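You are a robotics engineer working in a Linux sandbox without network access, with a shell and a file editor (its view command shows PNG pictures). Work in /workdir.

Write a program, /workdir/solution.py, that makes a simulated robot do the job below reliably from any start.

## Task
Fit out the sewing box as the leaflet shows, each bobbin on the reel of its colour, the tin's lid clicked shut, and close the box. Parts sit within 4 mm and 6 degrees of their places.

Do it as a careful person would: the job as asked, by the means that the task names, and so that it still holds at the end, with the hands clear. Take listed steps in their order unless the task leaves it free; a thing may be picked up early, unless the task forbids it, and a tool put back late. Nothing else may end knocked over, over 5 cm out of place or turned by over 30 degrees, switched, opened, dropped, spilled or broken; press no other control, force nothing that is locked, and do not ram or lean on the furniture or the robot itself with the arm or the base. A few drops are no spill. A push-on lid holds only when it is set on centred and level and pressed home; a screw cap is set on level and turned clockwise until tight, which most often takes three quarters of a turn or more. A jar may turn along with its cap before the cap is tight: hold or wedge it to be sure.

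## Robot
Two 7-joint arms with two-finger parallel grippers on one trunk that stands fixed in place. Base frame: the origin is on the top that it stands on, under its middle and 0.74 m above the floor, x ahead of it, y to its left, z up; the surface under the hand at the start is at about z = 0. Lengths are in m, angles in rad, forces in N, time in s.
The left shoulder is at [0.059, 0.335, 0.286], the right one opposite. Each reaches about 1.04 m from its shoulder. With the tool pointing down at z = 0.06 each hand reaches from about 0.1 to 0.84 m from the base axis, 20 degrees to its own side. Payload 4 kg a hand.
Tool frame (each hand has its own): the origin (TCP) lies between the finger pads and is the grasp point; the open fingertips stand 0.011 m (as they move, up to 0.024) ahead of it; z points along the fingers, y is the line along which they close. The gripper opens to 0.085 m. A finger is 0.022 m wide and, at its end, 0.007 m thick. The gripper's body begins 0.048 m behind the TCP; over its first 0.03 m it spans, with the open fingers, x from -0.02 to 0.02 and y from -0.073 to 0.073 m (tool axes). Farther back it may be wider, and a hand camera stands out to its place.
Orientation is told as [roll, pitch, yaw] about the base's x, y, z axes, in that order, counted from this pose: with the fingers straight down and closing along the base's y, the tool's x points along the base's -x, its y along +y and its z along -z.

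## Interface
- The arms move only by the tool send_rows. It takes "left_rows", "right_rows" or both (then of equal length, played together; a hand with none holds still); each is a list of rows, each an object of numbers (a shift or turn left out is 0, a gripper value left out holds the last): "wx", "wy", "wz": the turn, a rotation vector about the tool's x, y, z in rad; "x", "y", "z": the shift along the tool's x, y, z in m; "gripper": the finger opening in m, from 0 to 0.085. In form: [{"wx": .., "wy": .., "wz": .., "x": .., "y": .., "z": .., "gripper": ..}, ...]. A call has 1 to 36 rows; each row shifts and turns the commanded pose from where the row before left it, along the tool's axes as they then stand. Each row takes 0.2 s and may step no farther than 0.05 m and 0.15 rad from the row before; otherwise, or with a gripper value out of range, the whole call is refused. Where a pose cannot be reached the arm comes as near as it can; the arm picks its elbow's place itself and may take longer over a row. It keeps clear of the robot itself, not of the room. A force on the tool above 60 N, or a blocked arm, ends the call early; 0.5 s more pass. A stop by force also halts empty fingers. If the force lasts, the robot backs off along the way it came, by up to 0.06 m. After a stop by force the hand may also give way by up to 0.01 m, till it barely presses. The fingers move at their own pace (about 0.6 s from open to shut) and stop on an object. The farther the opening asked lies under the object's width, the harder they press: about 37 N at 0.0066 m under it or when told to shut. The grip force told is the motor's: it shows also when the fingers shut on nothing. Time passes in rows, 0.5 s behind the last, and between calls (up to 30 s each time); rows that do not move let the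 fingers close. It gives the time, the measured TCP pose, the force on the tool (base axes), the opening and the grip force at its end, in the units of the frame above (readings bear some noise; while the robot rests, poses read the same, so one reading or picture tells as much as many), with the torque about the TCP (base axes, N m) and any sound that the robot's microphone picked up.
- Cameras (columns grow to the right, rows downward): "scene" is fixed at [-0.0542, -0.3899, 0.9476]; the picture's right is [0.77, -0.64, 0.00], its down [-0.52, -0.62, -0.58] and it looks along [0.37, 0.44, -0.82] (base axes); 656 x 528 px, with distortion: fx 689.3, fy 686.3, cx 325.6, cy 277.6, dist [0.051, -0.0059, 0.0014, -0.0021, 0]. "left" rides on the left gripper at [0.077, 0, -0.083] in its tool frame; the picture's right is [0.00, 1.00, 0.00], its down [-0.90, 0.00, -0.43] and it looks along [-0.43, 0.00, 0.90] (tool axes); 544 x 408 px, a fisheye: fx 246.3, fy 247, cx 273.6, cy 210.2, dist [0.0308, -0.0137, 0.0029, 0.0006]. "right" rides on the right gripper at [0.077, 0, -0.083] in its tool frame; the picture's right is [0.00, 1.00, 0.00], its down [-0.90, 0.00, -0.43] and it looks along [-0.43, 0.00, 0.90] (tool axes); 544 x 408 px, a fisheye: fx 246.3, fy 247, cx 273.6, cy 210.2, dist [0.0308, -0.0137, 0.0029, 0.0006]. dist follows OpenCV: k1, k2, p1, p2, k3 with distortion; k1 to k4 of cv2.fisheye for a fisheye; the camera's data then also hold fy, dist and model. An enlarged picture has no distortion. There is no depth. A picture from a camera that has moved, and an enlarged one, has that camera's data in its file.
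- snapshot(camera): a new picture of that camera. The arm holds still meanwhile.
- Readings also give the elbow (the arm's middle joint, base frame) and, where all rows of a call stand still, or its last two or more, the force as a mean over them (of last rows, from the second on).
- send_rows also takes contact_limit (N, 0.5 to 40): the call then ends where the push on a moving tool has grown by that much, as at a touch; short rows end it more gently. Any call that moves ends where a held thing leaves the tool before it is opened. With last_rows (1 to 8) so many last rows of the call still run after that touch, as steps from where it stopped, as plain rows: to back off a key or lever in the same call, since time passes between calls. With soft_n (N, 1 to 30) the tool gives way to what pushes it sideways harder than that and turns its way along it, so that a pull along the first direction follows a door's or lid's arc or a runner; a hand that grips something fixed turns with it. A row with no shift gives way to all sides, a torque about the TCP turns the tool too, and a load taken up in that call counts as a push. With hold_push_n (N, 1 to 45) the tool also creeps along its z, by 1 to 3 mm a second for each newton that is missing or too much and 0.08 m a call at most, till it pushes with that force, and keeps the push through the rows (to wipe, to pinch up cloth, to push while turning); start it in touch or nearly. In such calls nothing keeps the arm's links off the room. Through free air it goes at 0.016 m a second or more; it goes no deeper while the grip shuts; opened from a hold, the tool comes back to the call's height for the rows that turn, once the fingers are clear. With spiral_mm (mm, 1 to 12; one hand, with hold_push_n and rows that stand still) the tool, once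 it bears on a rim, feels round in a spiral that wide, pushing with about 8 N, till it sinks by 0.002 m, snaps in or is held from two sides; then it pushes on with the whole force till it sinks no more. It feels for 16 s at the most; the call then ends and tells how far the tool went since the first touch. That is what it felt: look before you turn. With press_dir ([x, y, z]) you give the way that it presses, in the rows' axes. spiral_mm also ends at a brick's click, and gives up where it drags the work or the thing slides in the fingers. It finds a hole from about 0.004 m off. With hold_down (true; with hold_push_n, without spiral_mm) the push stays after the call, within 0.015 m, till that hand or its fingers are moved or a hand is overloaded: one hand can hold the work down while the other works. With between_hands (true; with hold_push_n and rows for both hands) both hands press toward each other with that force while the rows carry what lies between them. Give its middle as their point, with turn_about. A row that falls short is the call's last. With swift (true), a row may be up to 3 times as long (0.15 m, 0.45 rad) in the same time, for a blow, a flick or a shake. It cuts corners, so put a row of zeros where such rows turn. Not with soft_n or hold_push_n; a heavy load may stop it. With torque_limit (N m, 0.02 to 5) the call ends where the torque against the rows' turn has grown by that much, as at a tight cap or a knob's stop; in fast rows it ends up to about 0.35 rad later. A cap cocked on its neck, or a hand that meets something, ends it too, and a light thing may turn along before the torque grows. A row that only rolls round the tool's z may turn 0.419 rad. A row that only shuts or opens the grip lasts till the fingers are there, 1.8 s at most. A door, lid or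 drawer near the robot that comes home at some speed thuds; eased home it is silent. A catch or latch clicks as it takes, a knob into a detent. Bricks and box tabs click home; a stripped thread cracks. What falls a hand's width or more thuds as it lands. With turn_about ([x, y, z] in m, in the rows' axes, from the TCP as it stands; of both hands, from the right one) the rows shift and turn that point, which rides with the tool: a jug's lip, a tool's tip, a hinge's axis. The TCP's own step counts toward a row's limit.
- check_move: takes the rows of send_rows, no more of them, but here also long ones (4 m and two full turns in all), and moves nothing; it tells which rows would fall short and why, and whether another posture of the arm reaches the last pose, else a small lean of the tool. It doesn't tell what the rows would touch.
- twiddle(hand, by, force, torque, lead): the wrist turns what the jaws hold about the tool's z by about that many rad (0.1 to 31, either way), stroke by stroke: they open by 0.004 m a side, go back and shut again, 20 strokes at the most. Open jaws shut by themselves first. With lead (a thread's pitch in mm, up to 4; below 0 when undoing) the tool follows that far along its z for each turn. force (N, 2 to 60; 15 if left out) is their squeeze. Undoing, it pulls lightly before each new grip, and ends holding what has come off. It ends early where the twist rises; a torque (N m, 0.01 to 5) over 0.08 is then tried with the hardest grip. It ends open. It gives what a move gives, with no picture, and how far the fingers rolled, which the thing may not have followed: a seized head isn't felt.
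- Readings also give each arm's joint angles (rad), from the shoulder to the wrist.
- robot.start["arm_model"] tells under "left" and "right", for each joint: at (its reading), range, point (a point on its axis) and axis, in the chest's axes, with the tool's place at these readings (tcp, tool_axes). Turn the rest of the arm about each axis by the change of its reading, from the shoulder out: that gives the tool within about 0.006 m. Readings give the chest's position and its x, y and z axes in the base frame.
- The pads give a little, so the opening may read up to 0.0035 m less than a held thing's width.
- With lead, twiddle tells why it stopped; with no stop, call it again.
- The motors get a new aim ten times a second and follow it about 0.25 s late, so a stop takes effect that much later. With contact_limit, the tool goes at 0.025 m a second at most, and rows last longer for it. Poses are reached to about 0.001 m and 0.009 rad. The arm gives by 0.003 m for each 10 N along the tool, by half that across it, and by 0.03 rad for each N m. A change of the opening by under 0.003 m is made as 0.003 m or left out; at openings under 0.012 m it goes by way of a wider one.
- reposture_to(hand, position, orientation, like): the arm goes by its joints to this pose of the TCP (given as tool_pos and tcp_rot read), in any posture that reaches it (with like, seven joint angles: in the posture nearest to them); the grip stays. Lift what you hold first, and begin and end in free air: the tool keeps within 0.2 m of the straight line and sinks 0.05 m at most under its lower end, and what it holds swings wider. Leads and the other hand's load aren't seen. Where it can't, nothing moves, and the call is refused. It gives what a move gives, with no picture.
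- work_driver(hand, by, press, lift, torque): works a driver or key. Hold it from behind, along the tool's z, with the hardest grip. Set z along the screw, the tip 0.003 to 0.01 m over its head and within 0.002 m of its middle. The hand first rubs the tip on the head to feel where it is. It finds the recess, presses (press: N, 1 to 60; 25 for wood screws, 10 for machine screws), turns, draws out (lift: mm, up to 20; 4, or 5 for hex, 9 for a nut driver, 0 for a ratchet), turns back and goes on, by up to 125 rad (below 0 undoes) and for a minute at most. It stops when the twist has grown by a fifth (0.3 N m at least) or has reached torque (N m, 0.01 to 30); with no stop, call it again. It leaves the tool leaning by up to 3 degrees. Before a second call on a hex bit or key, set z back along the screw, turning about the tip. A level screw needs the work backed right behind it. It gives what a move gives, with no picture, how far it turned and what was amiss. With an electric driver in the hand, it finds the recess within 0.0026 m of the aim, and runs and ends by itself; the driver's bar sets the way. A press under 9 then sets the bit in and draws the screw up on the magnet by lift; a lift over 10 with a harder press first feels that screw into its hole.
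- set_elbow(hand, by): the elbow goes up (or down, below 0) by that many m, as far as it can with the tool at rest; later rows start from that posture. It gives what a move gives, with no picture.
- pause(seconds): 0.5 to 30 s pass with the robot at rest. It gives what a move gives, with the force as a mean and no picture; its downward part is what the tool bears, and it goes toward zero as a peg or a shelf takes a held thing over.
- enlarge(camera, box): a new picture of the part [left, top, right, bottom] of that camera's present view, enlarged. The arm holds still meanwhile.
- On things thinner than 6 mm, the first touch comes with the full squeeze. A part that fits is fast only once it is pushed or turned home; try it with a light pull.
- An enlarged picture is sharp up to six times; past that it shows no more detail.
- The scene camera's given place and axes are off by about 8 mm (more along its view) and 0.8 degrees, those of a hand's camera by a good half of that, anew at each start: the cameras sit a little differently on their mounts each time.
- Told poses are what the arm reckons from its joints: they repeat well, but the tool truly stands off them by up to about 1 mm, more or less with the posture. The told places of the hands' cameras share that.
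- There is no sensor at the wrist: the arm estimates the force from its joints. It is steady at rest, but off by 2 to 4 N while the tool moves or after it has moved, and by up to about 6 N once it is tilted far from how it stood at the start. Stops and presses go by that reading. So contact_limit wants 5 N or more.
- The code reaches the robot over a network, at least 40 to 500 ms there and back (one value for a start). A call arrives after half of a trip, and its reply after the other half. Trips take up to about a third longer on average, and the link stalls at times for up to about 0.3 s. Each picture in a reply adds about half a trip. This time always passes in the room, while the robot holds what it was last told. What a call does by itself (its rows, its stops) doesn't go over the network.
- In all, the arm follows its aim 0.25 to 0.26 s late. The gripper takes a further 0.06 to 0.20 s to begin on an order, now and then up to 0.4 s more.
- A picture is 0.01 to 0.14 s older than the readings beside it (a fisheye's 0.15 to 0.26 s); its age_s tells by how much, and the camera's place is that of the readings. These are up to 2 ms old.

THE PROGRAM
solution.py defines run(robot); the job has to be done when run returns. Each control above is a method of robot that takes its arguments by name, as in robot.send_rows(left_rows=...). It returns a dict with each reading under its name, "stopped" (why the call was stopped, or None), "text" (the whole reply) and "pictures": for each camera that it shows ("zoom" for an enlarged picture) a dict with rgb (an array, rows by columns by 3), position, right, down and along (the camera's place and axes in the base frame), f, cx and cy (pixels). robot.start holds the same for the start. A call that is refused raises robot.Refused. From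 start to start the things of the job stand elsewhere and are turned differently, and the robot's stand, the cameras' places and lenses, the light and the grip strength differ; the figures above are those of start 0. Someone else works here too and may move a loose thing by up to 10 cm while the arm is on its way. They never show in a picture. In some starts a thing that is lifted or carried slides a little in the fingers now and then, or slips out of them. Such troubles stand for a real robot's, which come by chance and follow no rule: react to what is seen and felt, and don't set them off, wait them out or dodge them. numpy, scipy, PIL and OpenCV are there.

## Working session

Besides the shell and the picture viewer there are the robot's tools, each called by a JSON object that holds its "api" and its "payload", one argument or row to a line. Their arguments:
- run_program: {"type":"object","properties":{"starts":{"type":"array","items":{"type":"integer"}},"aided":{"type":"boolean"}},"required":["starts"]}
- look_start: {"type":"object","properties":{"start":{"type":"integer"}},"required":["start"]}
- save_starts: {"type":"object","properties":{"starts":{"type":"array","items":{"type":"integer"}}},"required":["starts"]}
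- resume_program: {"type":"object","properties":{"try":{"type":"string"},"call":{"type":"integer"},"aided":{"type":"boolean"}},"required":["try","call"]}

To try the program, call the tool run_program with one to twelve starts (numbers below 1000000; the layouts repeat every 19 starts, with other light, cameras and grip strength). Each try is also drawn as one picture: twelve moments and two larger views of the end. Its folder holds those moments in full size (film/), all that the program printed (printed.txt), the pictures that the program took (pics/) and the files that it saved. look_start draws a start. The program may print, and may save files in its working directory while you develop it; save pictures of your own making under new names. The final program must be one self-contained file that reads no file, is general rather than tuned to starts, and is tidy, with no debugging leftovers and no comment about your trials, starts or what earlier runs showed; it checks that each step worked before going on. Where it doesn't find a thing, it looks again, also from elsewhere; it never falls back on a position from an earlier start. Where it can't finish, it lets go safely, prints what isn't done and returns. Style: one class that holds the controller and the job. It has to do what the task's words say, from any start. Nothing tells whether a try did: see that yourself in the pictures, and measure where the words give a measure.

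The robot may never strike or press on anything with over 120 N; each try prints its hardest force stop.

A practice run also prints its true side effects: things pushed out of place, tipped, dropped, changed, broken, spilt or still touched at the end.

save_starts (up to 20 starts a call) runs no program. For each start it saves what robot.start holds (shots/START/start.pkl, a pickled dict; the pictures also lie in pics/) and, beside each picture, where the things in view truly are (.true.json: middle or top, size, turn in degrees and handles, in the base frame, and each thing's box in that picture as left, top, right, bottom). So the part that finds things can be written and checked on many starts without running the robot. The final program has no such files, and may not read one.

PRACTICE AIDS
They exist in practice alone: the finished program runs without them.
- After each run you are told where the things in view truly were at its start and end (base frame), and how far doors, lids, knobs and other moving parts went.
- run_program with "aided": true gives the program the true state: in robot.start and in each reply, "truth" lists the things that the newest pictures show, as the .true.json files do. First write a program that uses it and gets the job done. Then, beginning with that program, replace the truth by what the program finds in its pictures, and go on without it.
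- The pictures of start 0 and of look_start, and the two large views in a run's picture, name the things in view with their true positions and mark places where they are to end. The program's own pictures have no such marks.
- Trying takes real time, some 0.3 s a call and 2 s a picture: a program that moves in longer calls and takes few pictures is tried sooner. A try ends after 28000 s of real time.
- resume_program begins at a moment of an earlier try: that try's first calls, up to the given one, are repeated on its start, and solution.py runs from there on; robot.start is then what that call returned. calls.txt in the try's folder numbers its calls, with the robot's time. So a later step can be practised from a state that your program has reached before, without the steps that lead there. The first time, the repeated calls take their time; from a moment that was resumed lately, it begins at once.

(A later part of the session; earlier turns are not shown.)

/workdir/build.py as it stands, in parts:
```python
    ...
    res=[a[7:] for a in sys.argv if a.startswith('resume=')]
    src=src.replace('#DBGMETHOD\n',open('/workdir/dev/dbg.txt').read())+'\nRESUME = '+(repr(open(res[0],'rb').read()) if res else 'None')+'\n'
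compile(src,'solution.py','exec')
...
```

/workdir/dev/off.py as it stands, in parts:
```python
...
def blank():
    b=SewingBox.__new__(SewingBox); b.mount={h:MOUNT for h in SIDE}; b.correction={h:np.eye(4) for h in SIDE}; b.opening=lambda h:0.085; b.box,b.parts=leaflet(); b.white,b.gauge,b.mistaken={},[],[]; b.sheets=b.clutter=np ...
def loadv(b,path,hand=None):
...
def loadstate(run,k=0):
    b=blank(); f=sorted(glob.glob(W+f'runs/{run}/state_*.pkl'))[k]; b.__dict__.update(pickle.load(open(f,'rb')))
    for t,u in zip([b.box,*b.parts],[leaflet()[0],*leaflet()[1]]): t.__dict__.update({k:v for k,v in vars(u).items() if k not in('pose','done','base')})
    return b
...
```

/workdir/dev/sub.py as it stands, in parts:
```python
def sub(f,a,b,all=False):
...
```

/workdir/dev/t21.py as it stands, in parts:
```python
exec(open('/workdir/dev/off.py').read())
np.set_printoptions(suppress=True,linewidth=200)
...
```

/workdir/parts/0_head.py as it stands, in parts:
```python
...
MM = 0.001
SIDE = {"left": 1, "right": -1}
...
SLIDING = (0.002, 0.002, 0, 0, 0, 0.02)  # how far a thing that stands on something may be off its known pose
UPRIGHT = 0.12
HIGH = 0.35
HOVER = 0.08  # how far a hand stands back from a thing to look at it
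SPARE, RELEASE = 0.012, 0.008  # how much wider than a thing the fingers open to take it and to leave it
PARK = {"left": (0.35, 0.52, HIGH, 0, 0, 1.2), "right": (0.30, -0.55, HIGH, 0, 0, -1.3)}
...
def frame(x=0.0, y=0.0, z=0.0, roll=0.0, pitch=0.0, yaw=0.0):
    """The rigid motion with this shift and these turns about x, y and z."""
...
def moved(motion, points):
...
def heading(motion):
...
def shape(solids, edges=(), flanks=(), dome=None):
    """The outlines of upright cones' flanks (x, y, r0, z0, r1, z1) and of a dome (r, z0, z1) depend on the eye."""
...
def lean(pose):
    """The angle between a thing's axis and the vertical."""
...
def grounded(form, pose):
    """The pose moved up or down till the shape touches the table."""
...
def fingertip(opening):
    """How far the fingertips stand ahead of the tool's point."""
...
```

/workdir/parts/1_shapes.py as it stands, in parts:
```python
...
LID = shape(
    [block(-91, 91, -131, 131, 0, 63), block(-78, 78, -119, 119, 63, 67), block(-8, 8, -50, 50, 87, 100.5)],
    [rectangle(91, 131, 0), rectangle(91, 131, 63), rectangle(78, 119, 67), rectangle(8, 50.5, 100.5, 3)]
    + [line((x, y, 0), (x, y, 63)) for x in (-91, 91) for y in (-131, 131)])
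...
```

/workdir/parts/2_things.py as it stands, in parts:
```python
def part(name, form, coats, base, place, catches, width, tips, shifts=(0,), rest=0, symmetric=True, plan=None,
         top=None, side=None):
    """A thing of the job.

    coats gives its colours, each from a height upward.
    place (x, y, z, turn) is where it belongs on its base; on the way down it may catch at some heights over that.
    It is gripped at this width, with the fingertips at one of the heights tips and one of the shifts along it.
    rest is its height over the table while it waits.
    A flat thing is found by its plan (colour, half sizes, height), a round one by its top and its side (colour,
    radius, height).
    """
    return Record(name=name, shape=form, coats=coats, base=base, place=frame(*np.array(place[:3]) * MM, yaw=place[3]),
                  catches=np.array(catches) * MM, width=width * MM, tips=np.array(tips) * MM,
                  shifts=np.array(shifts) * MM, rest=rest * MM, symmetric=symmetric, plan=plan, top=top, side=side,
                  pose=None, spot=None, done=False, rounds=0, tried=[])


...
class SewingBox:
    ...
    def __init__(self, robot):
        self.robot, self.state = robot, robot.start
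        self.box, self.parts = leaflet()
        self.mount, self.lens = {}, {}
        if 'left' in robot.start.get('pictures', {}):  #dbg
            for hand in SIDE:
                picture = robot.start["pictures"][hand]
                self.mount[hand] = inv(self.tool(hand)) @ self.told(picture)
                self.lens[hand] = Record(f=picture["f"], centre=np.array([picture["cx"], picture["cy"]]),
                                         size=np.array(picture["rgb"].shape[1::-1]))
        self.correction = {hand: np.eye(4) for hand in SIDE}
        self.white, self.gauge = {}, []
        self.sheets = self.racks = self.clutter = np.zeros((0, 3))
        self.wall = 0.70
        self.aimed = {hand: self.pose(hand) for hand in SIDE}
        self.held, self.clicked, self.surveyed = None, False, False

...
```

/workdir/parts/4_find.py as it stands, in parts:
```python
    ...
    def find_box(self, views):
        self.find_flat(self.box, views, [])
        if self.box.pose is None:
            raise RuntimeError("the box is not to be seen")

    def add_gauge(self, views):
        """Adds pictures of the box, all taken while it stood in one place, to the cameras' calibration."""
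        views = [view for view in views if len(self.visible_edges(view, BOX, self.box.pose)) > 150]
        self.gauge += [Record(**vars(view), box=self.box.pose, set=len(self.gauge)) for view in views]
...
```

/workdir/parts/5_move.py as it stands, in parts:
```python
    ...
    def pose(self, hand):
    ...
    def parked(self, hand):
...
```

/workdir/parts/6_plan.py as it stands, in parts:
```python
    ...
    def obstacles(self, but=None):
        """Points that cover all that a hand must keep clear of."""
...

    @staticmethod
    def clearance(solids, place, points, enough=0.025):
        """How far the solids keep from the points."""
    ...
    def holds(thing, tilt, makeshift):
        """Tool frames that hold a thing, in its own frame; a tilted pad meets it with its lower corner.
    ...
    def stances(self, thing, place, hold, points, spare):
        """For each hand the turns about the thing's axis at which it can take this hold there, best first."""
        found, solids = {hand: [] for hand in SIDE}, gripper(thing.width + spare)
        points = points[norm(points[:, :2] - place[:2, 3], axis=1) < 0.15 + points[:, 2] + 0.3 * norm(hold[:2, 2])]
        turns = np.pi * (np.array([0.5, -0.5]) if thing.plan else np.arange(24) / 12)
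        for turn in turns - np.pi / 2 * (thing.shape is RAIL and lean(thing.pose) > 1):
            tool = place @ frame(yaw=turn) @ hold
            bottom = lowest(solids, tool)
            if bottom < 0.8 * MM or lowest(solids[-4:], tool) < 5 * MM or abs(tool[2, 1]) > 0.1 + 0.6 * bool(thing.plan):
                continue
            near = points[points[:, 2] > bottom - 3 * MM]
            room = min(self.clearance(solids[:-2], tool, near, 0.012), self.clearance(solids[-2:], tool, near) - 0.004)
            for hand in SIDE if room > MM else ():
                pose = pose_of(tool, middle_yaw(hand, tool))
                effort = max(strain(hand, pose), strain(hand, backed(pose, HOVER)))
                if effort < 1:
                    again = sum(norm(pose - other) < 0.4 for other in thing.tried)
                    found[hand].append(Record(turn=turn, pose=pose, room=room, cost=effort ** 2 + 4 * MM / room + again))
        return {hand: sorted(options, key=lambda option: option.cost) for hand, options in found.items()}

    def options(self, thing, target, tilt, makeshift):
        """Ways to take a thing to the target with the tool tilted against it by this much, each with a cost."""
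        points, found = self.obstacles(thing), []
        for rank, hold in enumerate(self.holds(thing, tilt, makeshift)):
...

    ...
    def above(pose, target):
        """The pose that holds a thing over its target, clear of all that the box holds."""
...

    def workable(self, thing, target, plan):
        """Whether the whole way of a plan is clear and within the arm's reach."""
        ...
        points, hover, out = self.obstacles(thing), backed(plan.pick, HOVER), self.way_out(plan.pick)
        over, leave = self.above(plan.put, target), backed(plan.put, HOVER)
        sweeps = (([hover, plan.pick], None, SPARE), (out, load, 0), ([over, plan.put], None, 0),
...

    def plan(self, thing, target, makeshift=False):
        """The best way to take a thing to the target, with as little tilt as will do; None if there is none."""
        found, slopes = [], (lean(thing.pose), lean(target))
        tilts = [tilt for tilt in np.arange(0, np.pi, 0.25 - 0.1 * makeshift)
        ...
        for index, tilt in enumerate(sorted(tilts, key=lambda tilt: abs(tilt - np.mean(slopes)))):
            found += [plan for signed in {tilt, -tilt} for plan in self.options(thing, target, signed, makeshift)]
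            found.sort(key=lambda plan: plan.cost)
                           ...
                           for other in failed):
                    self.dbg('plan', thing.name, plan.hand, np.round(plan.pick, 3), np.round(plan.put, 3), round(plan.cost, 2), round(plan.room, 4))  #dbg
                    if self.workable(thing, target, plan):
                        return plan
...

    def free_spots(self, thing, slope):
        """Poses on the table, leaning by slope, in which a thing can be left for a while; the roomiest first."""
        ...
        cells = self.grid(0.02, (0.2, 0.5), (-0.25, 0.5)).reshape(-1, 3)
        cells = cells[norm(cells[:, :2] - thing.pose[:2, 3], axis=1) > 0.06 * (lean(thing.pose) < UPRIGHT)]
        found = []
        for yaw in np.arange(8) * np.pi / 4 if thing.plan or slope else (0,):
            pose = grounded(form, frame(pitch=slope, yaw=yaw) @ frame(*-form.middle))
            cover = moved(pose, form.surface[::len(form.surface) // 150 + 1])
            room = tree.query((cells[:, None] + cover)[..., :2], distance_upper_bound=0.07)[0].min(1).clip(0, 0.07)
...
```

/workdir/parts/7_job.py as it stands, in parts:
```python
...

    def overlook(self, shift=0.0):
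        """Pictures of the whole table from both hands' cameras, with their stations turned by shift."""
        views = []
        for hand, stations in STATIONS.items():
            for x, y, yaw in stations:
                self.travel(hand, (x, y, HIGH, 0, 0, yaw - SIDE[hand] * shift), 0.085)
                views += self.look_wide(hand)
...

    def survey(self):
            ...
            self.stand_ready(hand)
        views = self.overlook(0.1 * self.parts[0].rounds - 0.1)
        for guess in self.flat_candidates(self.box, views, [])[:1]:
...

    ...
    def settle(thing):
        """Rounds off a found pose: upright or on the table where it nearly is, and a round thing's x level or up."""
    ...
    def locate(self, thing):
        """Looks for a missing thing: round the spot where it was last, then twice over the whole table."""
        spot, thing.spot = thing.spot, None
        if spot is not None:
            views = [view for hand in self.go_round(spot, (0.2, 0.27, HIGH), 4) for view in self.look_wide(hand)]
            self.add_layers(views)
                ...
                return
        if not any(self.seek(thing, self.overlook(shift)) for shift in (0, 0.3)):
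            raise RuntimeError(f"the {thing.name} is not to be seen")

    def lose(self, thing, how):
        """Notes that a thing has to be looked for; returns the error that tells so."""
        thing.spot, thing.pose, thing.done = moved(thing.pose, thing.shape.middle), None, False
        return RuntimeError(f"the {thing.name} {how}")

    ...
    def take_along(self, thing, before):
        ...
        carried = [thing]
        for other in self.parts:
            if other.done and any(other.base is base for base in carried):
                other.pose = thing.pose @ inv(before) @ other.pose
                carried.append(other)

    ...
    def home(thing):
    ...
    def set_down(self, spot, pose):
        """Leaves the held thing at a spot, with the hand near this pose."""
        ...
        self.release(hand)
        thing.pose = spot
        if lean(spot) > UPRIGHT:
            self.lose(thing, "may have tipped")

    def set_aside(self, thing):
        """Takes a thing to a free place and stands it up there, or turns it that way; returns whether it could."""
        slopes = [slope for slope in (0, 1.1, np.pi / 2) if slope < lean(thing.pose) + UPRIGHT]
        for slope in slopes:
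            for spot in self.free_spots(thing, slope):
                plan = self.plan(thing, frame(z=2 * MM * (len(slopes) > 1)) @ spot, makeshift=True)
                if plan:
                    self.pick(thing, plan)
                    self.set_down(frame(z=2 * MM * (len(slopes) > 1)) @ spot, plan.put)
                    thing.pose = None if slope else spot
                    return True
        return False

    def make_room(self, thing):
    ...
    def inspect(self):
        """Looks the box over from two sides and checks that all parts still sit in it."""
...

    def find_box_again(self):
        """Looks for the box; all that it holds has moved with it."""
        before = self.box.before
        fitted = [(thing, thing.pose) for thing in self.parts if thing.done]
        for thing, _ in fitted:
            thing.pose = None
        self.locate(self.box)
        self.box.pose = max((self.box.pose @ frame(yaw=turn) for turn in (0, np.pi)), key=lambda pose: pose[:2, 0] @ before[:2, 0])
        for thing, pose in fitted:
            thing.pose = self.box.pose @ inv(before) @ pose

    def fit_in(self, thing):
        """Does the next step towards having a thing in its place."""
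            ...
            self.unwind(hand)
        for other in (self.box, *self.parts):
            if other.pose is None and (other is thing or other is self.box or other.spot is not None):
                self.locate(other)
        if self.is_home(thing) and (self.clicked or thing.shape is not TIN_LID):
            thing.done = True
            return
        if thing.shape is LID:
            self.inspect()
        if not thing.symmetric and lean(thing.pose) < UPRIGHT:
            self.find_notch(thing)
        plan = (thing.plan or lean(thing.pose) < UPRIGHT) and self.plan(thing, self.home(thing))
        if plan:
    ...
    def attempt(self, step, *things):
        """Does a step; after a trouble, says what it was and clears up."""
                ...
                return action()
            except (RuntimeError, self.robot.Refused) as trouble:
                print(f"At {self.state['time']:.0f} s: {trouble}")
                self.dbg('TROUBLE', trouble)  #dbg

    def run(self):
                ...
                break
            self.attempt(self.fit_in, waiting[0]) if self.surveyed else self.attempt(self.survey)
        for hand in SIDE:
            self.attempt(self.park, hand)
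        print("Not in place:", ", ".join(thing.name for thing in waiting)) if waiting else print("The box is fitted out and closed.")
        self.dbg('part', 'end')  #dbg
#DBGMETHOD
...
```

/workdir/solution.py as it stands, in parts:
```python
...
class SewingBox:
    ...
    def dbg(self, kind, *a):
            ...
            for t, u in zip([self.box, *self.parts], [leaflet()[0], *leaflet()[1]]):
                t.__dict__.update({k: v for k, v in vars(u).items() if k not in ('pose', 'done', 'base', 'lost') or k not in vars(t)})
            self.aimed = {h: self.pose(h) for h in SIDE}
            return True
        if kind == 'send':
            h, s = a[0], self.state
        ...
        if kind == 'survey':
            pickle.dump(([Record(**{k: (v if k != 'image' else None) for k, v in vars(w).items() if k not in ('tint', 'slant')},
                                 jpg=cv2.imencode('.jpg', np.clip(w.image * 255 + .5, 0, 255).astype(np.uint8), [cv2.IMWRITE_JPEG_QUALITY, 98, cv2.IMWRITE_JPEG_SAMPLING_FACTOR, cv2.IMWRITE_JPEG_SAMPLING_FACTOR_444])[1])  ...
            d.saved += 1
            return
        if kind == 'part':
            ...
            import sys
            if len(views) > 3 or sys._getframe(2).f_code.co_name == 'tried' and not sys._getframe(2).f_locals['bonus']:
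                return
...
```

```bash
cd /workdir && cat > /tmp/p.py <<'E'
exec(open('/workdir/dev/sub.py').read())
sub(0,"UPRIGHT = 0.12\n","UPRIGHT = 0.12  # a thing that leans less counts as standing\nROUNDS = 10  # how many steps a part may take to get to its place\n")
sub(2,"spot=None, done","last=None, done")
sub(2,"self.held, self.clicked, self.surveyed = None, False, False","self.held, self.clicked, self.surveyed, self.overlooks = None, False, False, 0")
s=open('/workdir/parts/6_plan.py').read()
a=s.index('    def options'); b=s.index('    @staticmethod\n    def way_out')
s=s[:a]+'''    def options(self, thing, targets, tilt, makeshift):
        """Ways to take a thing to one of the targets with the tool tilted against it by this much, with their costs."""
        points, found = self.obstacles(thing), []
        for rank, hold in enumerate(self.holds(thing, tilt, makeshift)):
            picks = self.stances(thing, thing.pose, hold, points, SPARE)
            for index, target in enumerate(targets) if any(picks.values()) else ():
                puts = self.stances(thing, target, hold, points, RELEASE)
                for hand in SIDE:
                    for pick, put in product(picks[hand][:6], puts[hand][:6]):
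                        cost = (pick.cost + put.cost + (0.03 if makeshift else 0.15) * rank + 0.05 * index
                                + 0.1 * self.parked(hand) + 1.5 * (abs(pick.pose[3:5]) + abs(put.pose[3:5])).sum()
                                + 0.04 * (abs(pick.pose[5] - put.pose[5]) + abs(pick.pose[5] - self.pose(hand)[5])))
                        if thing.symmetric or pick.turn == put.turn:
                            found.append(Record(hand=hand, hold=frame(yaw=put.turn) @ hold, spin=pick.turn - put.turn,
                                                pick=pick.pose, put=put.pose, target=target, cost=cost))
        return found

'''+s[b:]
open('/workdir/parts/6_plan.py','w').write(s)
sub(6,"def workable(self, thing, target, plan):","def workable(self, thing, plan):")
sub(6,"self.above(plan.put, target), backed","self.above(plan.put, plan.target), backed")
sub(6,"def plan(self, thing, target, makeshift=False):\n        \"\"\"The best way to take a thing to the target, with as little tilt as will do; None if there is none.\"\"\"\n        found, slopes = [], (lean(thing.pose), lean(target))",
      "def plan(self, thing, targets, makeshift=False):\n        \"\"\"The best way to take a thing to one of the targets, with as little tilt as will do, or None.\"\"\"\n        found, slopes = [], (lean(thing.pose), lean(targets[0]))")
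sub(6,"self.options(thing, target, signed, makeshift)","self.options(thing, targets, signed, makeshift)")
sub(6,", round(plan.cost, 2), round(plan.room, 4))  #dbg",", round(plan.cost, 2))  #dbg")
sub(6,"self.workable(thing, target, plan)","self.workable(thing, plan)")
sub(6,"Record(turn=turn, pose=pose, room=room, cost","Record(turn=turn, pose=pose, cost")
sub(6,'''            pose = grounded(form, frame(pitch=slope, yaw=yaw) @ frame(*-form.middle))
''','''            pose = frame(z=drop) @ grounded(form, frame(pitch=slope, yaw=yaw) @ frame(*-form.middle))
''')
sub(6,'''        cells = cells[norm(cells[:, :2] - thing.pose[:2, 3], axis=1) > 0.06 * (lean(thing.pose) < UPRIGHT)]
        found = []
''','''        drop, found = 2 * MM * (lean(thing.pose) > UPRIGHT), []
        cells = cells if drop else cells[norm(cells[:, :2] - thing.pose[:2, 3], axis=1) > 0.06]
''')
sub(7,'''    def overlook(self, shift=0.0):
        """Pictures of the whole table from both hands' cameras, with their stations turned by shift."""
        views = []
''','''    def overlook(self):
        """Pictures of the whole table from both hands' cameras, which stand otherwise from time to time."""
        views, turn = [], 0.25 * (self.overlooks % 3)
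        self.overlooks += 1
''')
sub(7,"yaw - SIDE[hand] * shift)","yaw + SIDE[hand] * turn)")
sub(7,"self.overlook(0.1 * self.parts[0].rounds - 0.1)","self.overlook()")
sub(7,'''        spot, thing.spot = thing.spot, None
        if spot is not None:
''','''        last, thing.last = thing.last, None
        if last is not None:
            spot = moved(last, thing.shape.middle)
''')
sub(7,"self.overlook(shift)) for shift in (0, 0.3))","self.overlook()) for _ in range(2))")
sub(7,"thing.spot, thing.pose, thing.done = moved(thing.pose, thing.shape.middle), None, False","thing.last, thing.pose, thing.done = thing.pose, None, False")
sub(7,'''        slopes = [slope for slope in (0, 1.1, np.pi / 2) if slope < lean(thing.pose) + UPRIGHT]
        for slope in slopes:
            for spot in self.free_spots(thing, slope):
                plan = self.plan(thing, frame(z=2 * MM * (len(slopes) > 1)) @ spot, makeshift=True)
                if plan:
                    self.pick(thing, plan)
                    self.set_down(frame(z=2 * MM * (len(slopes) > 1)) @ spot, plan.put)
                    thing.pose = None if slope else spot
                    return True
        return False
''','''        for slope in (0, 1.1, np.pi / 2):
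            spots = slope < lean(thing.pose) + UPRIGHT and self.free_spots(thing, slope)
            plan = spots and self.plan(thing, spots, makeshift=True)
            if plan:
                self.pick(thing, plan)
                self.set_down(plan.target, plan.put)
                return True
        return False
''')
sub(7,'''        thing.pose = spot
        if lean(spot) > UPRIGHT:''','''        thing.pose = spot
        self.settle(thing)
        if lean(spot) > UPRIGHT:''')
s=open('/workdir/parts/7_job.py').read()
a=s.index('    def find_box_again'); b=s.index('    def fit_in')
s=s[:a]+'''    def find_box_again(self):
        """Looks for the box; all that it holds has moved with it."""
        rear = self.box.last[:3, 0]
        fitted = [thing for thing in self.parts if thing.done]
        for thing in fitted:
            thing.pose = None
        self.locate(self.box)
        self.box.pose = self.box.pose @ frame(yaw=np.pi * (self.box.pose[:3, 0] @ rear < 0))
        for thing in fitted:
            thing.pose = self.home(thing)

'''+s[b:]
open('/workdir/parts/7_job.py','w').write(s)
sub(7,'''        for other in (self.box, *self.parts):
            if other.pose is None and (other is thing or other is self.box or other.spot is not None):
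                self.locate(other)
''','''        if self.box.pose is None:
            self.find_box_again()
        for other in self.parts:
            if other.pose is None and (other is thing or other.last is not None):
                self.locate(other)
''')
sub(7,'''        last, thing.last = thing.last, None
        if last is not None:
            spot = moved(last, thing.shape.middle)
''','''        if thing.last is not None:
            spot = moved(thing.last, thing.shape.middle)
''')
sub(7,'''        for other in self.parts:
            if other.pose is None and (other is thing or other.last is not None):
                self.locate(other)
''','''        for other in self.parts:
            if other.pose is None and (other is thing or other.last is not None and thing.rounds < 4):
                self.locate(other)
''')
sub(7,"if thing.shape is LID:\n            self.inspect()","if thing.shape is LID and thing.rounds < 3:\n            self.inspect()")
sub(7,"self.plan(thing, self.home(thing))","self.plan(thing, [self.home(thing)])")
sub(7,'''            except (RuntimeError, self.robot.Refused) as trouble:
''','''            except Exception as trouble:
''')
sub(7,"self.dbg('TROUBLE', trouble)  #dbg","self.dbg('TROUBLE', trouble, '' if type(trouble) is RuntimeError else __import__('traceback').format_exc())  #dbg")
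sub(7,'''            self.attempt(self.fit_in, waiting[0]) if self.surveyed else self.attempt(self.survey)
''','''            if self.surveyed:
                self.attempt(self.fit_in, waiting[0])
            else:
                self.attempt(self.survey)
''')
sub(7,'''        print("Not in place:", ", ".join(thing.name for thing in waiting)) if waiting else print("The box is fitted out and closed.")
''','''        print("Not in place: " + ", ".join(thing.name for thing in waiting) if waiting else "The job is done.")
''')
t=open('/workdir/dev/dbg.txt').read()
t=t.replace("('pose', 'done', 'base', 'lost')","('pose', 'done', 'base', 'last', 'tried')").replace("            self.aimed = {h: self.pose(h) for h in SIDE}\n","            self.aimed = {h: self.pose(h) for h in SIDE}\n            self.surveyed = True\n")
t=t.replace("if k not in ('tint', 'slant')}","if k not in ('tint', 'slant', 'depth', 'explained')}")
t=t.replace("            d.saved += 1\n","            print(f'  survey{d.saved}', len(a[0]), 'views', file=d.log)\n            d.saved += 1\n")
t=t.replace("if len(views) > 3 or sys","if len(views) > 3 or not hasattr(thing, 'name') or sys._getframe(2).f_code.co_name == 'examine' or sys")
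open('/workdir/dev/dbg.txt','w').write(t)
t=open('/workdir/dev/off.py').read()
t=t.replace("b.white,b.gauge,b.mistaken={},[],[]; b.sheets=b.clutter=","b.white,b.gauge={},[]; b.sheets=b.racks=b.clutter=").replace("not in('pose','done','base')}","not in('pose','done','base','last','tried') or k not in vars(t)}")
open('/workdir/dev/off.py','w').write(t)
E
python3 /tmp/p.py; python3 build.py; cat dev/t21.py
```

```text
1694 lines
exec(open('/workdir/dev/off.py').read())
np.set_printoptions(suppress=True,linewidth=200)
for run in sys.argv[2:]:
    b=loadstate(run,0)
    cur={h:np.array(PARK[h]) for h in SIDE}; b.pose=lambda h:cur[h]; b.reaches=lambda h,w:True; b.park=lambda h:None
    b.dbg=lambda k,*a:None
    print(run,[t.name for t in b.parts if t.pose is None])
    for i,t in enumerate(b.parts):
        t0=time.time(); T=t.base.pose@t.place
        if i>=int(sys.argv[1]):
            p=b.plan(t,T)
            if p is None:
                for s in b.free_spots(t):
                    q=b.plan(t,s)
                    if q: print('  relay',q.hand,np.round(q.pick,2),np.round(q.put,2),round(q.cost,2),round(q.room*1000,1)); t.pose=s; break
                p=b.plan(t,T)
            if p is None: print(t.name,'NONE',np.round(t.pose[:3,3],3))
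            else:
                print(f'{t.name:14s}',p.hand[0],np.round(p.pick[[0,1,2,4,5]],3),np.round(p.put[[2,5]],3),'cost',round(p.cost,2),'room',round(p.room*1000,1),f'{time.time()-t0:.1f}s')
                cur={h:np.array(PARK[h]) for h in SIDE}; cur[p.hand]=backed(p.put,HOVER)
        t.pose=T; t.done=True
```

```bash
cd /workdir && cat > dev/t31.py <<'E'
exec(open('/workdir/dev/off.py').read())
np.set_printoptions(suppress=True,linewidth=200,precision=2)
rng=np.random.default_rng(int(sys.argv[1]))
for run in sys.argv[2:]:
    b=loadstate(run,0)
    cur={h:np.array(PARK[h]) for h in SIDE}; b.pose=lambda h:cur[h]; b.reaches=lambda h,w:True; b.park=lambda h:None
    b.dbg=lambda k,*a:None
    for i,t in enumerate(b.parts[:-1]):
        cases={'peg rail':[1.95],'red reel':[1.57],'green reel':[1.57],'red bobbin':[1.57],'blue bobbin':[1.57],'needle case':[1.57],'thimble':[1.5,3.14],'pincushion':[1.57,3.0],'button tin':[1.57,3.14],'tin lid':[3.14]}.get(t.name,[])
        p0=t.pose
        for s in cases:
            t.pose=grounded(t.shape,frame(*p0[:2,3],yaw=heading(p0) if t.plan else rng.uniform(0,6.3))@frame(pitch=s)@frame(*-t.shape.middle)); b.settle(t); t0=time.time()
            for slope in (0,1.1,np.pi/2):
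                spots=b.free_spots(t,slope); p=spots and b.plan(t,spots,True)
                if p: break
            print(f'{t.name:12s}',s,p0[:2,3],*((slope,p.hand[0],np.round(p.pick[[2,4]],3),np.round(p.put[[0,1,2,4]],3),'tip',np.round(moved(p.hold,np.array([0,0,fingertip(t.width)]))*1000),round(p.cost,1)) if p else ['NONE']),f'{time.time()-t0:.0f}s',flush=True)
        t.pose=t.base.pose@t.place; t.done=True
E
export OMP_NUM_THREADS=1; (python3 -W ignore dev/t31.py 1 015_start9 > /tmp/o1 2>&1 &) ; timeout 500 python3 -W ignore dev/t31.py 2 013_start3; cat /tmp/o1
```

```text
peg rail     1.95 [ 0.33 -0.09] 0 r [ 0.03 -0.75] [ 0.36 -0.03  0.06  1.2 ] tip [ 0.  0. 44.] 4.5 3s
red reel     1.57 [0.11 0.16] 1.1 r [ 0.04 -0.07] [ 0.35 -0.03  0.04  0.4 ] tip [-0.  0. 19.] 2.5 4s
green reel   1.57 [ 0.51 -0.18] 0 r [ 0.03 -0.82] [ 0.34 -0.05  0.04  0.75] tip [ 1. -2. 19.] 3.2 11s
red bobbin   1.57 [ 0.26 -0.14] 0 r [0.03 0.82] [ 0.36 -0.03  0.03 -0.75] tip [ 0. -0.  8.] 3.4 2s
blue bobbin  1.57 [ 0.27 -0.09] 0 l [0.03 0.82] [ 0.36 -0.03  0.03 -0.75] tip [0. 0. 8.] 3.4 2s
needle case  1.57 [0.49 0.18] 0 r [0.03 0.82] [ 0.36 -0.03  0.05 -0.75] tip [ 0.  0. 27.] 3.2 5s
thimble      1.5 [0.14 0.08] 0 l [ 0.03 -0.3 ] [ 0.33 -0.09  0.02  1.2 ] tip [-1. -1. 10.] 3.9 9s
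thimble      3.14 [0.14 0.08] 1.5707963267948966 r [ 0.04 -0.74] [ 0.34 -0.05  0.03  0.83] tip [ 2. -0.  4.] 4.0 11s
pincushion   1.57 [0.45 0.26] 1.1 l [ 0.04 -0.22] [ 0.3  -0.05  0.05  0.25] tip [0. 0. 8.] 1.6 5s
pincushion   3.0 [0.45 0.26] 1.1 l [0.04 1.06] [ 0.34 -0.03  0.04 -0.85] tip [1. 0. 5.] 4.3 5s
button tin   1.57 [ 0.62 -0.18] 1.1 r [0.04 0.22] [ 0.31 -0.05  0.05 -0.25] tip [0. 0. 9.] 1.6 8s
button tin   3.14 [ 0.62 -0.18] 1.1 l [0.03 1.19] [ 0.33 -0.04  0.04 -0.85] tip [0. 0. 9.] 4.1 5s
tin lid      3.14 [ 0.59 -0.07] 1.1 l [0.02 1.19] [ 0.33 -0.04  0.04 -0.85] tip [ 3.  0. -0.] 4.3 2s
peg rail     1.95 [ 0.32 -0.1 ] 0 r [ 0.03 -0.75] [ 0.3  -0.01  0.05  1.2 ] tip [ 1.  0. 37.] 5.4 2s
red reel     1.57 [0.46 0.04] 0 l [0.03 0.82] [ 0.34 -0.03  0.04 -0.75] tip [ 0.  0. 21.] 3.2 11s
green reel   1.57 [ 0.18 -0.05] 0 l [ 0.03 -0.82] [ 0.33 -0.01  0.05  0.75] tip [ 1.  2. 29.] 3.5 10s
red bobbin   1.57 [ 0.22 -0.21] 0 l [0.03 0.82] [ 0.36 -0.03  0.03 -0.75] tip [0. 0. 8.] 3.8 2s
blue bobbin  1.57 [0.15 0.11] 0 r [ 0.03 -0.37] [ 0.27 -0.07  0.02  1.2 ] tip [-0.  1.  9.] 4.4 3s
needle case  1.57 [ 0.18 -0.13] 0 r [ 0.03 -0.52] [ 0.34 -0.05  0.04  1.05] tip [-0. -3. 21.] 4.2 8s
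thimble      1.5 [0.49 0.23] 0 r [0.03 0.75] [ 0.35 -0.04  0.03 -0.75] tip [0. 0. 6.] 3.9 9s
thimble      3.14 [0.49 0.23] 1.5707963267948966 r [0.03 0.89] [ 0.36 -0.03  0.03 -0.68] tip [0. 0. 7.] 3.3 13s
```

```bash
cd /workdir && python3 build.py
```

```text
1694 lines
```

{"api": "run_program", "payload": {
  "starts": [1,3,6,9,13,14]
}}

```text
start 1: the program ran to its end; ended at 1507 s after 726 calls; force stops 0; side effects: none; picture: runs/017_start1/film.png
truly, at the start (base frame, m): sewing box middle [0.285, 0.185, 0.018], turned -90.0 degrees; long divider middle [0.456, 0.473, 0.026], turned -67.0 degrees; short divider middle [0.425, 0.46, 0.026], turned -67.0 degrees; short divider middle [0.394, 0.447, 0.026], turned -67.0 degrees; peg rail middle [0.319, -0.12, 0.034], turned -87.0 degrees; cotton reel middle [0.44, -0.118, 0.022], turned -133.0 degrees; full bobbin middle [0.47, 0.277, 0.006], turned 109.0 degrees; cotton reel middle [0.236, -0.05, 0.022], turned -142.0 degrees; full bobbin middle [0.093, 0.042, 0.006], turned 88.0 degrees; cotton reel middle [0.117, -0.014, 0.022], turned 90.0 degrees; full bobbin middle [0.134, -0.224, 0.006], turned -40.0 degrees; cotton reel middle [0.401, 0.017, 0.022], turned 98.0 degrees; full bobbin middle [0.136, 0.03, 0.006], turned -118.0 degrees; cotton reel middle [0.149, -0.114, 0.022], turned -177.0 degrees; full bobbin middle [0.486, 0.161, 0.006], turned 18.0 degrees; felt pincushion middle [0.124, 0.115, 0.018], turned -2.0 degrees
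truly, at the end (base frame, m): sewing box middle [0.285, 0.184, 0.018], turned -90.0 degrees; long divider middle [0.293, 0.184, 0.028], turned -90.0 degrees; short divider middle [0.254, 0.144, 0.028], turned 0.0 degrees; short divider middle [0.255, 0.224, 0.028], turned 0.0 degrees; peg rail middle [0.334, 0.184, 0.042], turned -90.0 degrees; cotton reel middle [0.334, 0.274, 0.038], turned -133.0 degrees; full bobbin middle [0.335, 0.274, 0.066], turned 109.0 degrees; cotton reel middle [0.334, 0.229, 0.038], turned -142.0 degrees; full bobbin middle [0.334, 0.229, 0.066], turned 12.0 degrees; cotton reel middle [0.334, 0.183, 0.038], turned 15.0 degrees; full bobbin middle [0.334, 0.184, 0.066], turned -40.0 degrees; cotton reel middle [0.334, 0.139, 0.038], turned 98.0 degrees; full bobbin middle [0.334, 0.138, 0.066], turned -112.0 degrees; cotton reel middle [0.334, 0.094, 0.038], turned -162.0 degrees; full bobbin middle [0.333, 0.094, 0.066], turned 48.0 degrees; felt pincushion middle [0.124, 0.115, 0.018], turned -2.0 degrees
At 728 s: the right arm fell short of its goal
At 846 s: the left arm fell short of its goal
At 896 s: the thimble has slipped out of the fingers
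At 952 s: the thimble is out of the hands' reach
At 1029 s: the thimble is out of the hands' reach
At 1103 s: the thimble is out of the hands' reach
At 1178 s: the thimble is out of the hands' reach
At 1251 s: the thimble is out of the hands' reach
At 1325 s: the thimble is out of the hands' reach
At 1402 s: the thimble is out of the hands' reach
At 1477 s: the thimble is out of the hands' reach
Not in place: thimble, pincushion, button tin, tin lid, box lid

start 3: the program ran to its end; ended at 1788 s after 1023 calls; force stops 0; side effects: none; picture: runs/017_start3/film.png
truly, at the start (base frame, m): sewing box middle [0.285, 0.185, 0.018], turned -90.0 degrees; long divider middle [0.507, 0.425, 0.026], turned -91.0 degrees; short divider middle [0.473, 0.425, 0.026], turned -91.0 degrees; short divider middle [0.439, 0.426, 0.026], turned -91.0 degrees; peg rail middle [0.33, -0.091, 0.034], turned -90.0 degrees; cotton reel middle [0.113, 0.163, 0.022], turned 53.0 degrees; full bobbin middle [0.263, -0.142, 0.006], turned 143.0 degrees; cotton reel middle [0.418, 0.141, 0.022], turned -37.0 degrees; full bobbin middle [0.461, -0.107, 0.006], turned -27.0 degrees; cotton reel middle [0.515, -0.182, 0.022], turned -171.0 degrees; full bobbin middle [0.196, 0.017, 0.006], turned 120.0 degrees; cotton reel middle [0.201, -0.224, 0.022], turned 54.0 degrees; full bobbin middle [0.266, -0.09, 0.006], turned -151.0 degrees; cotton reel middle [0.019, -0.174, 0.022], turned 133.0 degrees; full bobbin middle [0.165, 0.239, 0.006], turned 167.0 degrees; felt pincushion middle [0.452, 0.263, 0.018], turned -108.0 degrees
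truly, at the end (base frame, m): sewing box middle [0.286, 0.185, 0.018], turned -90.0 degrees; long divider middle [0.293, 0.185, 0.028], turned -90.0 degrees; short divider middle [0.255, 0.225, 0.028], turned 0.0 degrees; short divider middle [0.255, 0.145, 0.028], turned -1.0 degrees; peg rail middle [0.335, 0.184, 0.042], turned -90.0 degrees; cotton reel middle [0.335, 0.274, 0.038], turned -37.0 degrees; full bobbin middle [0.263, -0.142, 0.006], turned 143.0 degrees; cotton reel middle [0.335, 0.229, 0.038], turned -7.0 degrees; full bobbin middle [0.461, -0.107, 0.006], turned -27.0 degrees; cotton reel middle [0.335, 0.184, 0.038], turned -141.0 degrees; full bobbin middle [0.196, 0.017, 0.006], turned 120.0 degrees; cotton reel middle [0.335, 0.138, 0.038], turned 113.0 degrees; full bobbin middle [0.266, -0.09, 0.006], turned -151.0 degrees; cotton reel middle [0.007, -0.177, 0.022], turned 127.0 degrees; full bobbin middle [0.165, 0.239, 0.006], turned 167.0 degrees; felt pincushion middle [0.452, 0.263, 0.018], turned -108.0 degrees
At 588 s: the purple reel has slipped out of the fingers
At 659 s: the right arm fell short of its goal
At 785 s: the right arm fell short of its goal
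At 952 s: the purple reel is not to be seen
At 1115 s: the right arm fell short of its goal
At 1245 s: the right arm fell short of its goal
At 1390 s: the right arm fell short of its goal
At 1507 s: the right arm fell short of its goal
At 1639 s: the right arm fell short of its goal
At 1774 s: the right arm fell short of its goal
Not in place: purple reel, red bobbin, yellow bobbin, green bobbin, blue bobbin, purple bobbin, needle case, thimble, pincushion, button tin, tin lid, box lid

start 6: the program ran to its end; ended at 1598 s after 859 calls; force stops 1, the hardest at 60 N; side effects: none; picture: runs/017_start6/film.png
truly, at the start (base frame, m): sewing box middle [0.28, 0.181, 0.018], turned -87.0 degrees; long divider middle [0.496, 0.365, 0.026], turned -92.0 degrees; short divider middle [0.462, 0.367, 0.026], turned -92.0 degrees; short divider middle [0.428, 0.368, 0.026], turned -92.0 degrees; peg rail middle [0.335, -0.09, 0.034], turned -88.0 degrees; cotton reel middle [0.095, 0.189, 0.022], turned 40.0 degrees; full bobbin middle [0.459, -0.177, 0.006], turned -178.0 degrees; cotton reel middle [0.438, 0.223, 0.022], turned -173.0 degrees; full bobbin middle [0.45, -0.004, 0.006], turned 50.0 degrees; cotton reel middle [0.072, -0.193, 0.022], turned -162.0 degrees; full bobbin middle [0.059, 0.062, 0.006], turned -13.0 degrees; cotton reel middle [0.527, -0.179, 0.022], turned -96.0 degrees; full bobbin middle [0.186, -0.19, 0.006], turned -124.0 degrees; cotton reel middle [0.262, -0.058, 0.022], turned -46.0 degrees; full bobbin middle [0.399, -0.054, 0.006], turned 147.0 degrees; felt pincushion middle [0.459, 0.145, 0.018], turned -141.0 degrees
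truly, at the end (base frame, m): sewing box middle [0.281, 0.182, 0.018], turned -87.0 degrees; long divider middle [0.289, 0.182, 0.028], turned -87.0 degrees; short divider middle [0.249, 0.22, 0.028], turned 3.0 degrees; short divider middle [0.253, 0.139, 0.028], turned 3.0 degrees; peg rail middle [0.331, 0.185, 0.042], turned -87.0 degrees; full bobbin middle [0.326, 0.275, 0.066], turned -159.0 degrees; cotton reel middle [0.328, 0.23, 0.038], turned 175.0 degrees; full bobbin middle [0.328, 0.23, 0.066], turned 39.0 degrees; cotton reel middle [0.334, 0.14, 0.038], turned 165.0 degrees; full bobbin middle [0.333, 0.141, 0.066], turned -113.0 degrees; cotton reel middle [0.336, 0.095, 0.038], turned -27.0 degrees; full bobbin middle [0.335, 0.095, 0.066], turned 150.0 degrees; felt pincushion middle [0.242, 0.261, 0.026], turned -140.0 degrees; steel thimble middle [0.226, 0.179, 0.019], turned 34.0 degrees; button tin middle [0.252, 0.099, 0.022], turned 174.0 degrees; box lid middle [0.282, 0.181, 0.074], turned 93.0 degrees
At 575 s: the blue reel has slipped out of the fingers
At 671 s: the left arm fell short of its goal
At 786 s: the yellow bobbin isn't where it was
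At 1056 s: the right arm fell short of its goal
At 1340 s: the pincushion doesn't go home
At 1346 s: the right arm was stopped: stopped in row 9 (right hand): the force on the tool passed its limit at 60 N (the readings are from after the stop); the commanded pose is now the measured one
The job is done.

start 9: the program ran to its end; ended at 1078 s after 576 calls; force stops 0; side effects: none; picture: runs/017_start9/film.png
truly, at the start (base frame, m): sewing box middle [0.285, 0.185, 0.018], turned -90.0 degrees; long divider middle [0.493, 0.427, 0.026], turned -101.0 degrees; short divider middle [0.46, 0.434, 0.026], turned -101.0 degrees; short divider middle [0.426, 0.44, 0.026], turned -101.0 degrees; peg rail middle [0.318, -0.099, 0.034], turned -86.0 degrees; cotton reel middle [0.46, 0.036, 0.022], turned -25.0 degrees; full bobbin middle [0.216, -0.214, 0.006], turned -70.0 degrees; cotton reel middle [0.125, 0.174, 0.022], turned -173.0 degrees; full bobbin middle [0.141, 0.017, 0.006], turned 54.0 degrees; cotton reel middle [0.174, -0.052, 0.022], turned 29.0 degrees; full bobbin middle [0.465, 0.1, 0.006], turned -53.0 degrees; cotton reel middle [0.444, 0.198, 0.022], turned -126.0 degrees; full bobbin middle [0.151, 0.115, 0.006], turned 95.0 degrees; cotton reel middle [0.417, -0.06, 0.022], turned 84.0 degrees; full bobbin middle [0.022, -0.171, 0.006], turned -83.0 degrees; felt pincushion middle [0.539, -0.094, 0.018], turned 22.0 degrees
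truly, at the end (base frame, m): sewing box middle [0.286, 0.185, 0.018], turned -90.0 degrees; long divider middle [0.293, 0.184, 0.028], turned -90.0 degrees; short divider middle [0.255, 0.144, 0.028], turned 0.0 degrees; short divider middle [0.255, 0.225, 0.028], turned 0.0 degrees; peg rail middle [0.335, 0.186, 0.042], turned -91.0 degrees; cotton reel middle [0.337, 0.276, 0.038], turned -25.0 degrees; cotton reel middle [0.336, 0.232, 0.038], turned 52.0 degrees; full bobbin middle [0.335, 0.231, 0.066], turned 68.0 degrees; cotton reel middle [0.336, 0.186, 0.038], turned 29.0 degrees; full bobbin middle [0.335, 0.185, 0.066], turned -54.0 degrees; cotton reel middle [0.335, 0.141, 0.038], turned -66.0 degrees; full bobbin middle [0.335, 0.095, 0.066], turned 116.0 degrees; cotton reel middle [0.334, 0.095, 0.038], turned 99.0 degrees; full bobbin middle [0.022, -0.171, 0.006], turned -83.0 degrees; felt pincushion middle [0.249, 0.264, 0.026], turned -7.0 degrees; steel thimble middle [0.23, 0.185, 0.019], turned -78.0 degrees
At 743 s: the purple bobbin isn't where it was
The job is done.

start 13: the program ran to its end; ended at 1303 s after 699 calls; force stops 0; side effects: none; picture: runs/017_start13/film.png
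truly, at the start (base frame, m): sewing box middle [0.289, 0.184, 0.018], turned -79.0 degrees; long divider middle [0.496, 0.463, 0.026], turned -88.0 degrees; short divider middle [0.462, 0.462, 0.026], turned -88.0 degrees; short divider middle [0.428, 0.461, 0.026], turned -88.0 degrees; peg rail middle [0.35, -0.122, 0.034], turned -93.0 degrees; cotton reel middle [0.067, -0.109, 0.022], turned 166.0 degrees; full bobbin middle [0.134, 0.157, 0.006], turned 130.0 degrees; cotton reel middle [0.199, -0.009, 0.022], turned 58.0 degrees; full bobbin middle [0.287, -0.092, 0.006], turned 87.0 degrees; cotton reel middle [0.129, 0.091, 0.022], turned 86.0 degrees; full bobbin middle [0.131, 0.043, 0.006], turned -157.0 degrees; cotton reel middle [0.177, -0.113, 0.022], turned -56.0 degrees; full bobbin middle [0.246, -0.147, 0.006], turned -111.0 degrees; cotton reel middle [0.173, -0.191, 0.022], turned -86.0 degrees; full bobbin middle [0.288, -0.235, 0.006], turned -95.0 degrees; felt pincushion middle [0.45, 0.096, 0.018], turned -14.0 degrees
truly, at the end (base frame, m): sewing box middle [0.291, 0.185, 0.018], turned -79.0 degrees; long divider middle [0.298, 0.187, 0.028], turned -79.0 degrees; short divider middle [0.269, 0.14, 0.028], turned 11.0 degrees; short divider middle [0.253, 0.219, 0.028], turned 11.0 degrees; peg rail middle [0.339, 0.194, 0.042], turned -79.0 degrees; cotton reel middle [0.323, 0.283, 0.038], turned -138.0 degrees; full bobbin middle [0.323, 0.283, 0.066], turned 137.0 degrees; cotton reel middle [0.33, 0.238, 0.038], turned 99.0 degrees; full bobbin middle [0.331, 0.238, 0.066], turned 98.0 degrees; cotton reel middle [0.339, 0.195, 0.038], turned 7.0 degrees; full bobbin middle [0.339, 0.194, 0.066], turned -147.0 degrees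; cotton reel middle [0.347, 0.149, 0.038], turned 15.0 degrees; full bobbin middle [0.348, 0.15, 0.066], turned -101.0 degrees; cotton reel middle [0.356, 0.105, 0.038], turned -76.0 degrees; full bobbin middle [0.356, 0.105, 0.066], turned -81.0 degrees; felt pincushion middle [0.241, 0.259, 0.026], turned -19.0 degrees
At 206 s: the long divider has slipped out of the fingers
At 429 s: the peg rail isn't where it was
At 497 s: the right arm fell short of its goal
At 535 s: the peg rail has slipped out of the fingers
At 828 s: the purple reel has slipped out of the fingers
The job is done.

start 14: the program ran to its end; ended at 1194 s after 581 calls; force stops 0; side effects: none; picture: runs/017_start14/film.png
truly, at the start (base frame, m): sewing box middle [0.3, 0.189, 0.018], turned -94.0 degrees; long divider middle [0.473, 0.439, 0.026], turned -75.0 degrees; short divider middle [0.44, 0.43, 0.026], turned -75.0 degrees; short divider middle [0.407, 0.421, 0.026], turned -75.0 degrees; peg rail middle [0.349, -0.103, 0.034], turned -92.0 degrees; cotton reel middle [0.023, -0.129, 0.022], turned 128.0 degrees; full bobbin middle [0.16, 0.263, 0.006], turned 141.0 degrees; cotton reel middle [0.14, -0.066, 0.022], turned 68.0 degrees; full bobbin middle [0.433, -0.039, 0.006], turned 157.0 degrees; cotton reel middle [0.529, -0.106, 0.022], turned 92.0 degrees; full bobbin middle [0.145, 0.075, 0.006], turned 25.0 degrees; cotton reel middle [0.118, 0.003, 0.022], turned 95.0 degrees; full bobbin middle [0.217, -0.069, 0.006], turned -137.0 degrees; cotton reel middle [0.489, 0.045, 0.022], turned -3.0 degrees; full bobbin middle [0.33, -0.254, 0.006], turned 3.0 degrees; felt pincushion middle [0.464, 0.235, 0.018], turned 116.0 degrees
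truly, at the end (base frame, m): sewing box middle [0.3, 0.189, 0.018], turned -94.0 degrees; long divider middle [0.307, 0.189, 0.028], turned -94.0 degrees; short divider middle [0.266, 0.151, 0.028], turned -4.0 degrees; short divider middle [0.272, 0.231, 0.028], turned -4.0 degrees; peg rail middle [0.348, 0.185, 0.042], turned -94.0 degrees; full bobbin middle [0.355, 0.275, 0.066], turned 137.0 degrees; cotton reel middle [0.352, 0.231, 0.038], turned 94.0 degrees; full bobbin middle [0.352, 0.23, 0.066], turned 168.0 degrees; cotton reel middle [0.348, 0.186, 0.038], turned 102.0 degrees; full bobbin middle [0.348, 0.186, 0.066], turned 21.0 degrees; cotton reel middle [0.345, 0.141, 0.038], turned 61.0 degrees; full bobbin middle [0.345, 0.141, 0.066], turned -128.0 degrees; cotton reel middle [0.342, 0.095, 0.038], turned -7.0 degrees; full bobbin middle [0.341, 0.095, 0.066], turned 89.0 degrees; felt pincushion middle [0.271, 0.272, 0.026], turned 67.0 degrees; steel thimble middle [0.244, 0.194, 0.019], turned 111.0 degrees
At 912 s: the pincushion doesn't sit in its place
At 993 s: the button tin isn't where it was
The job is done.
```

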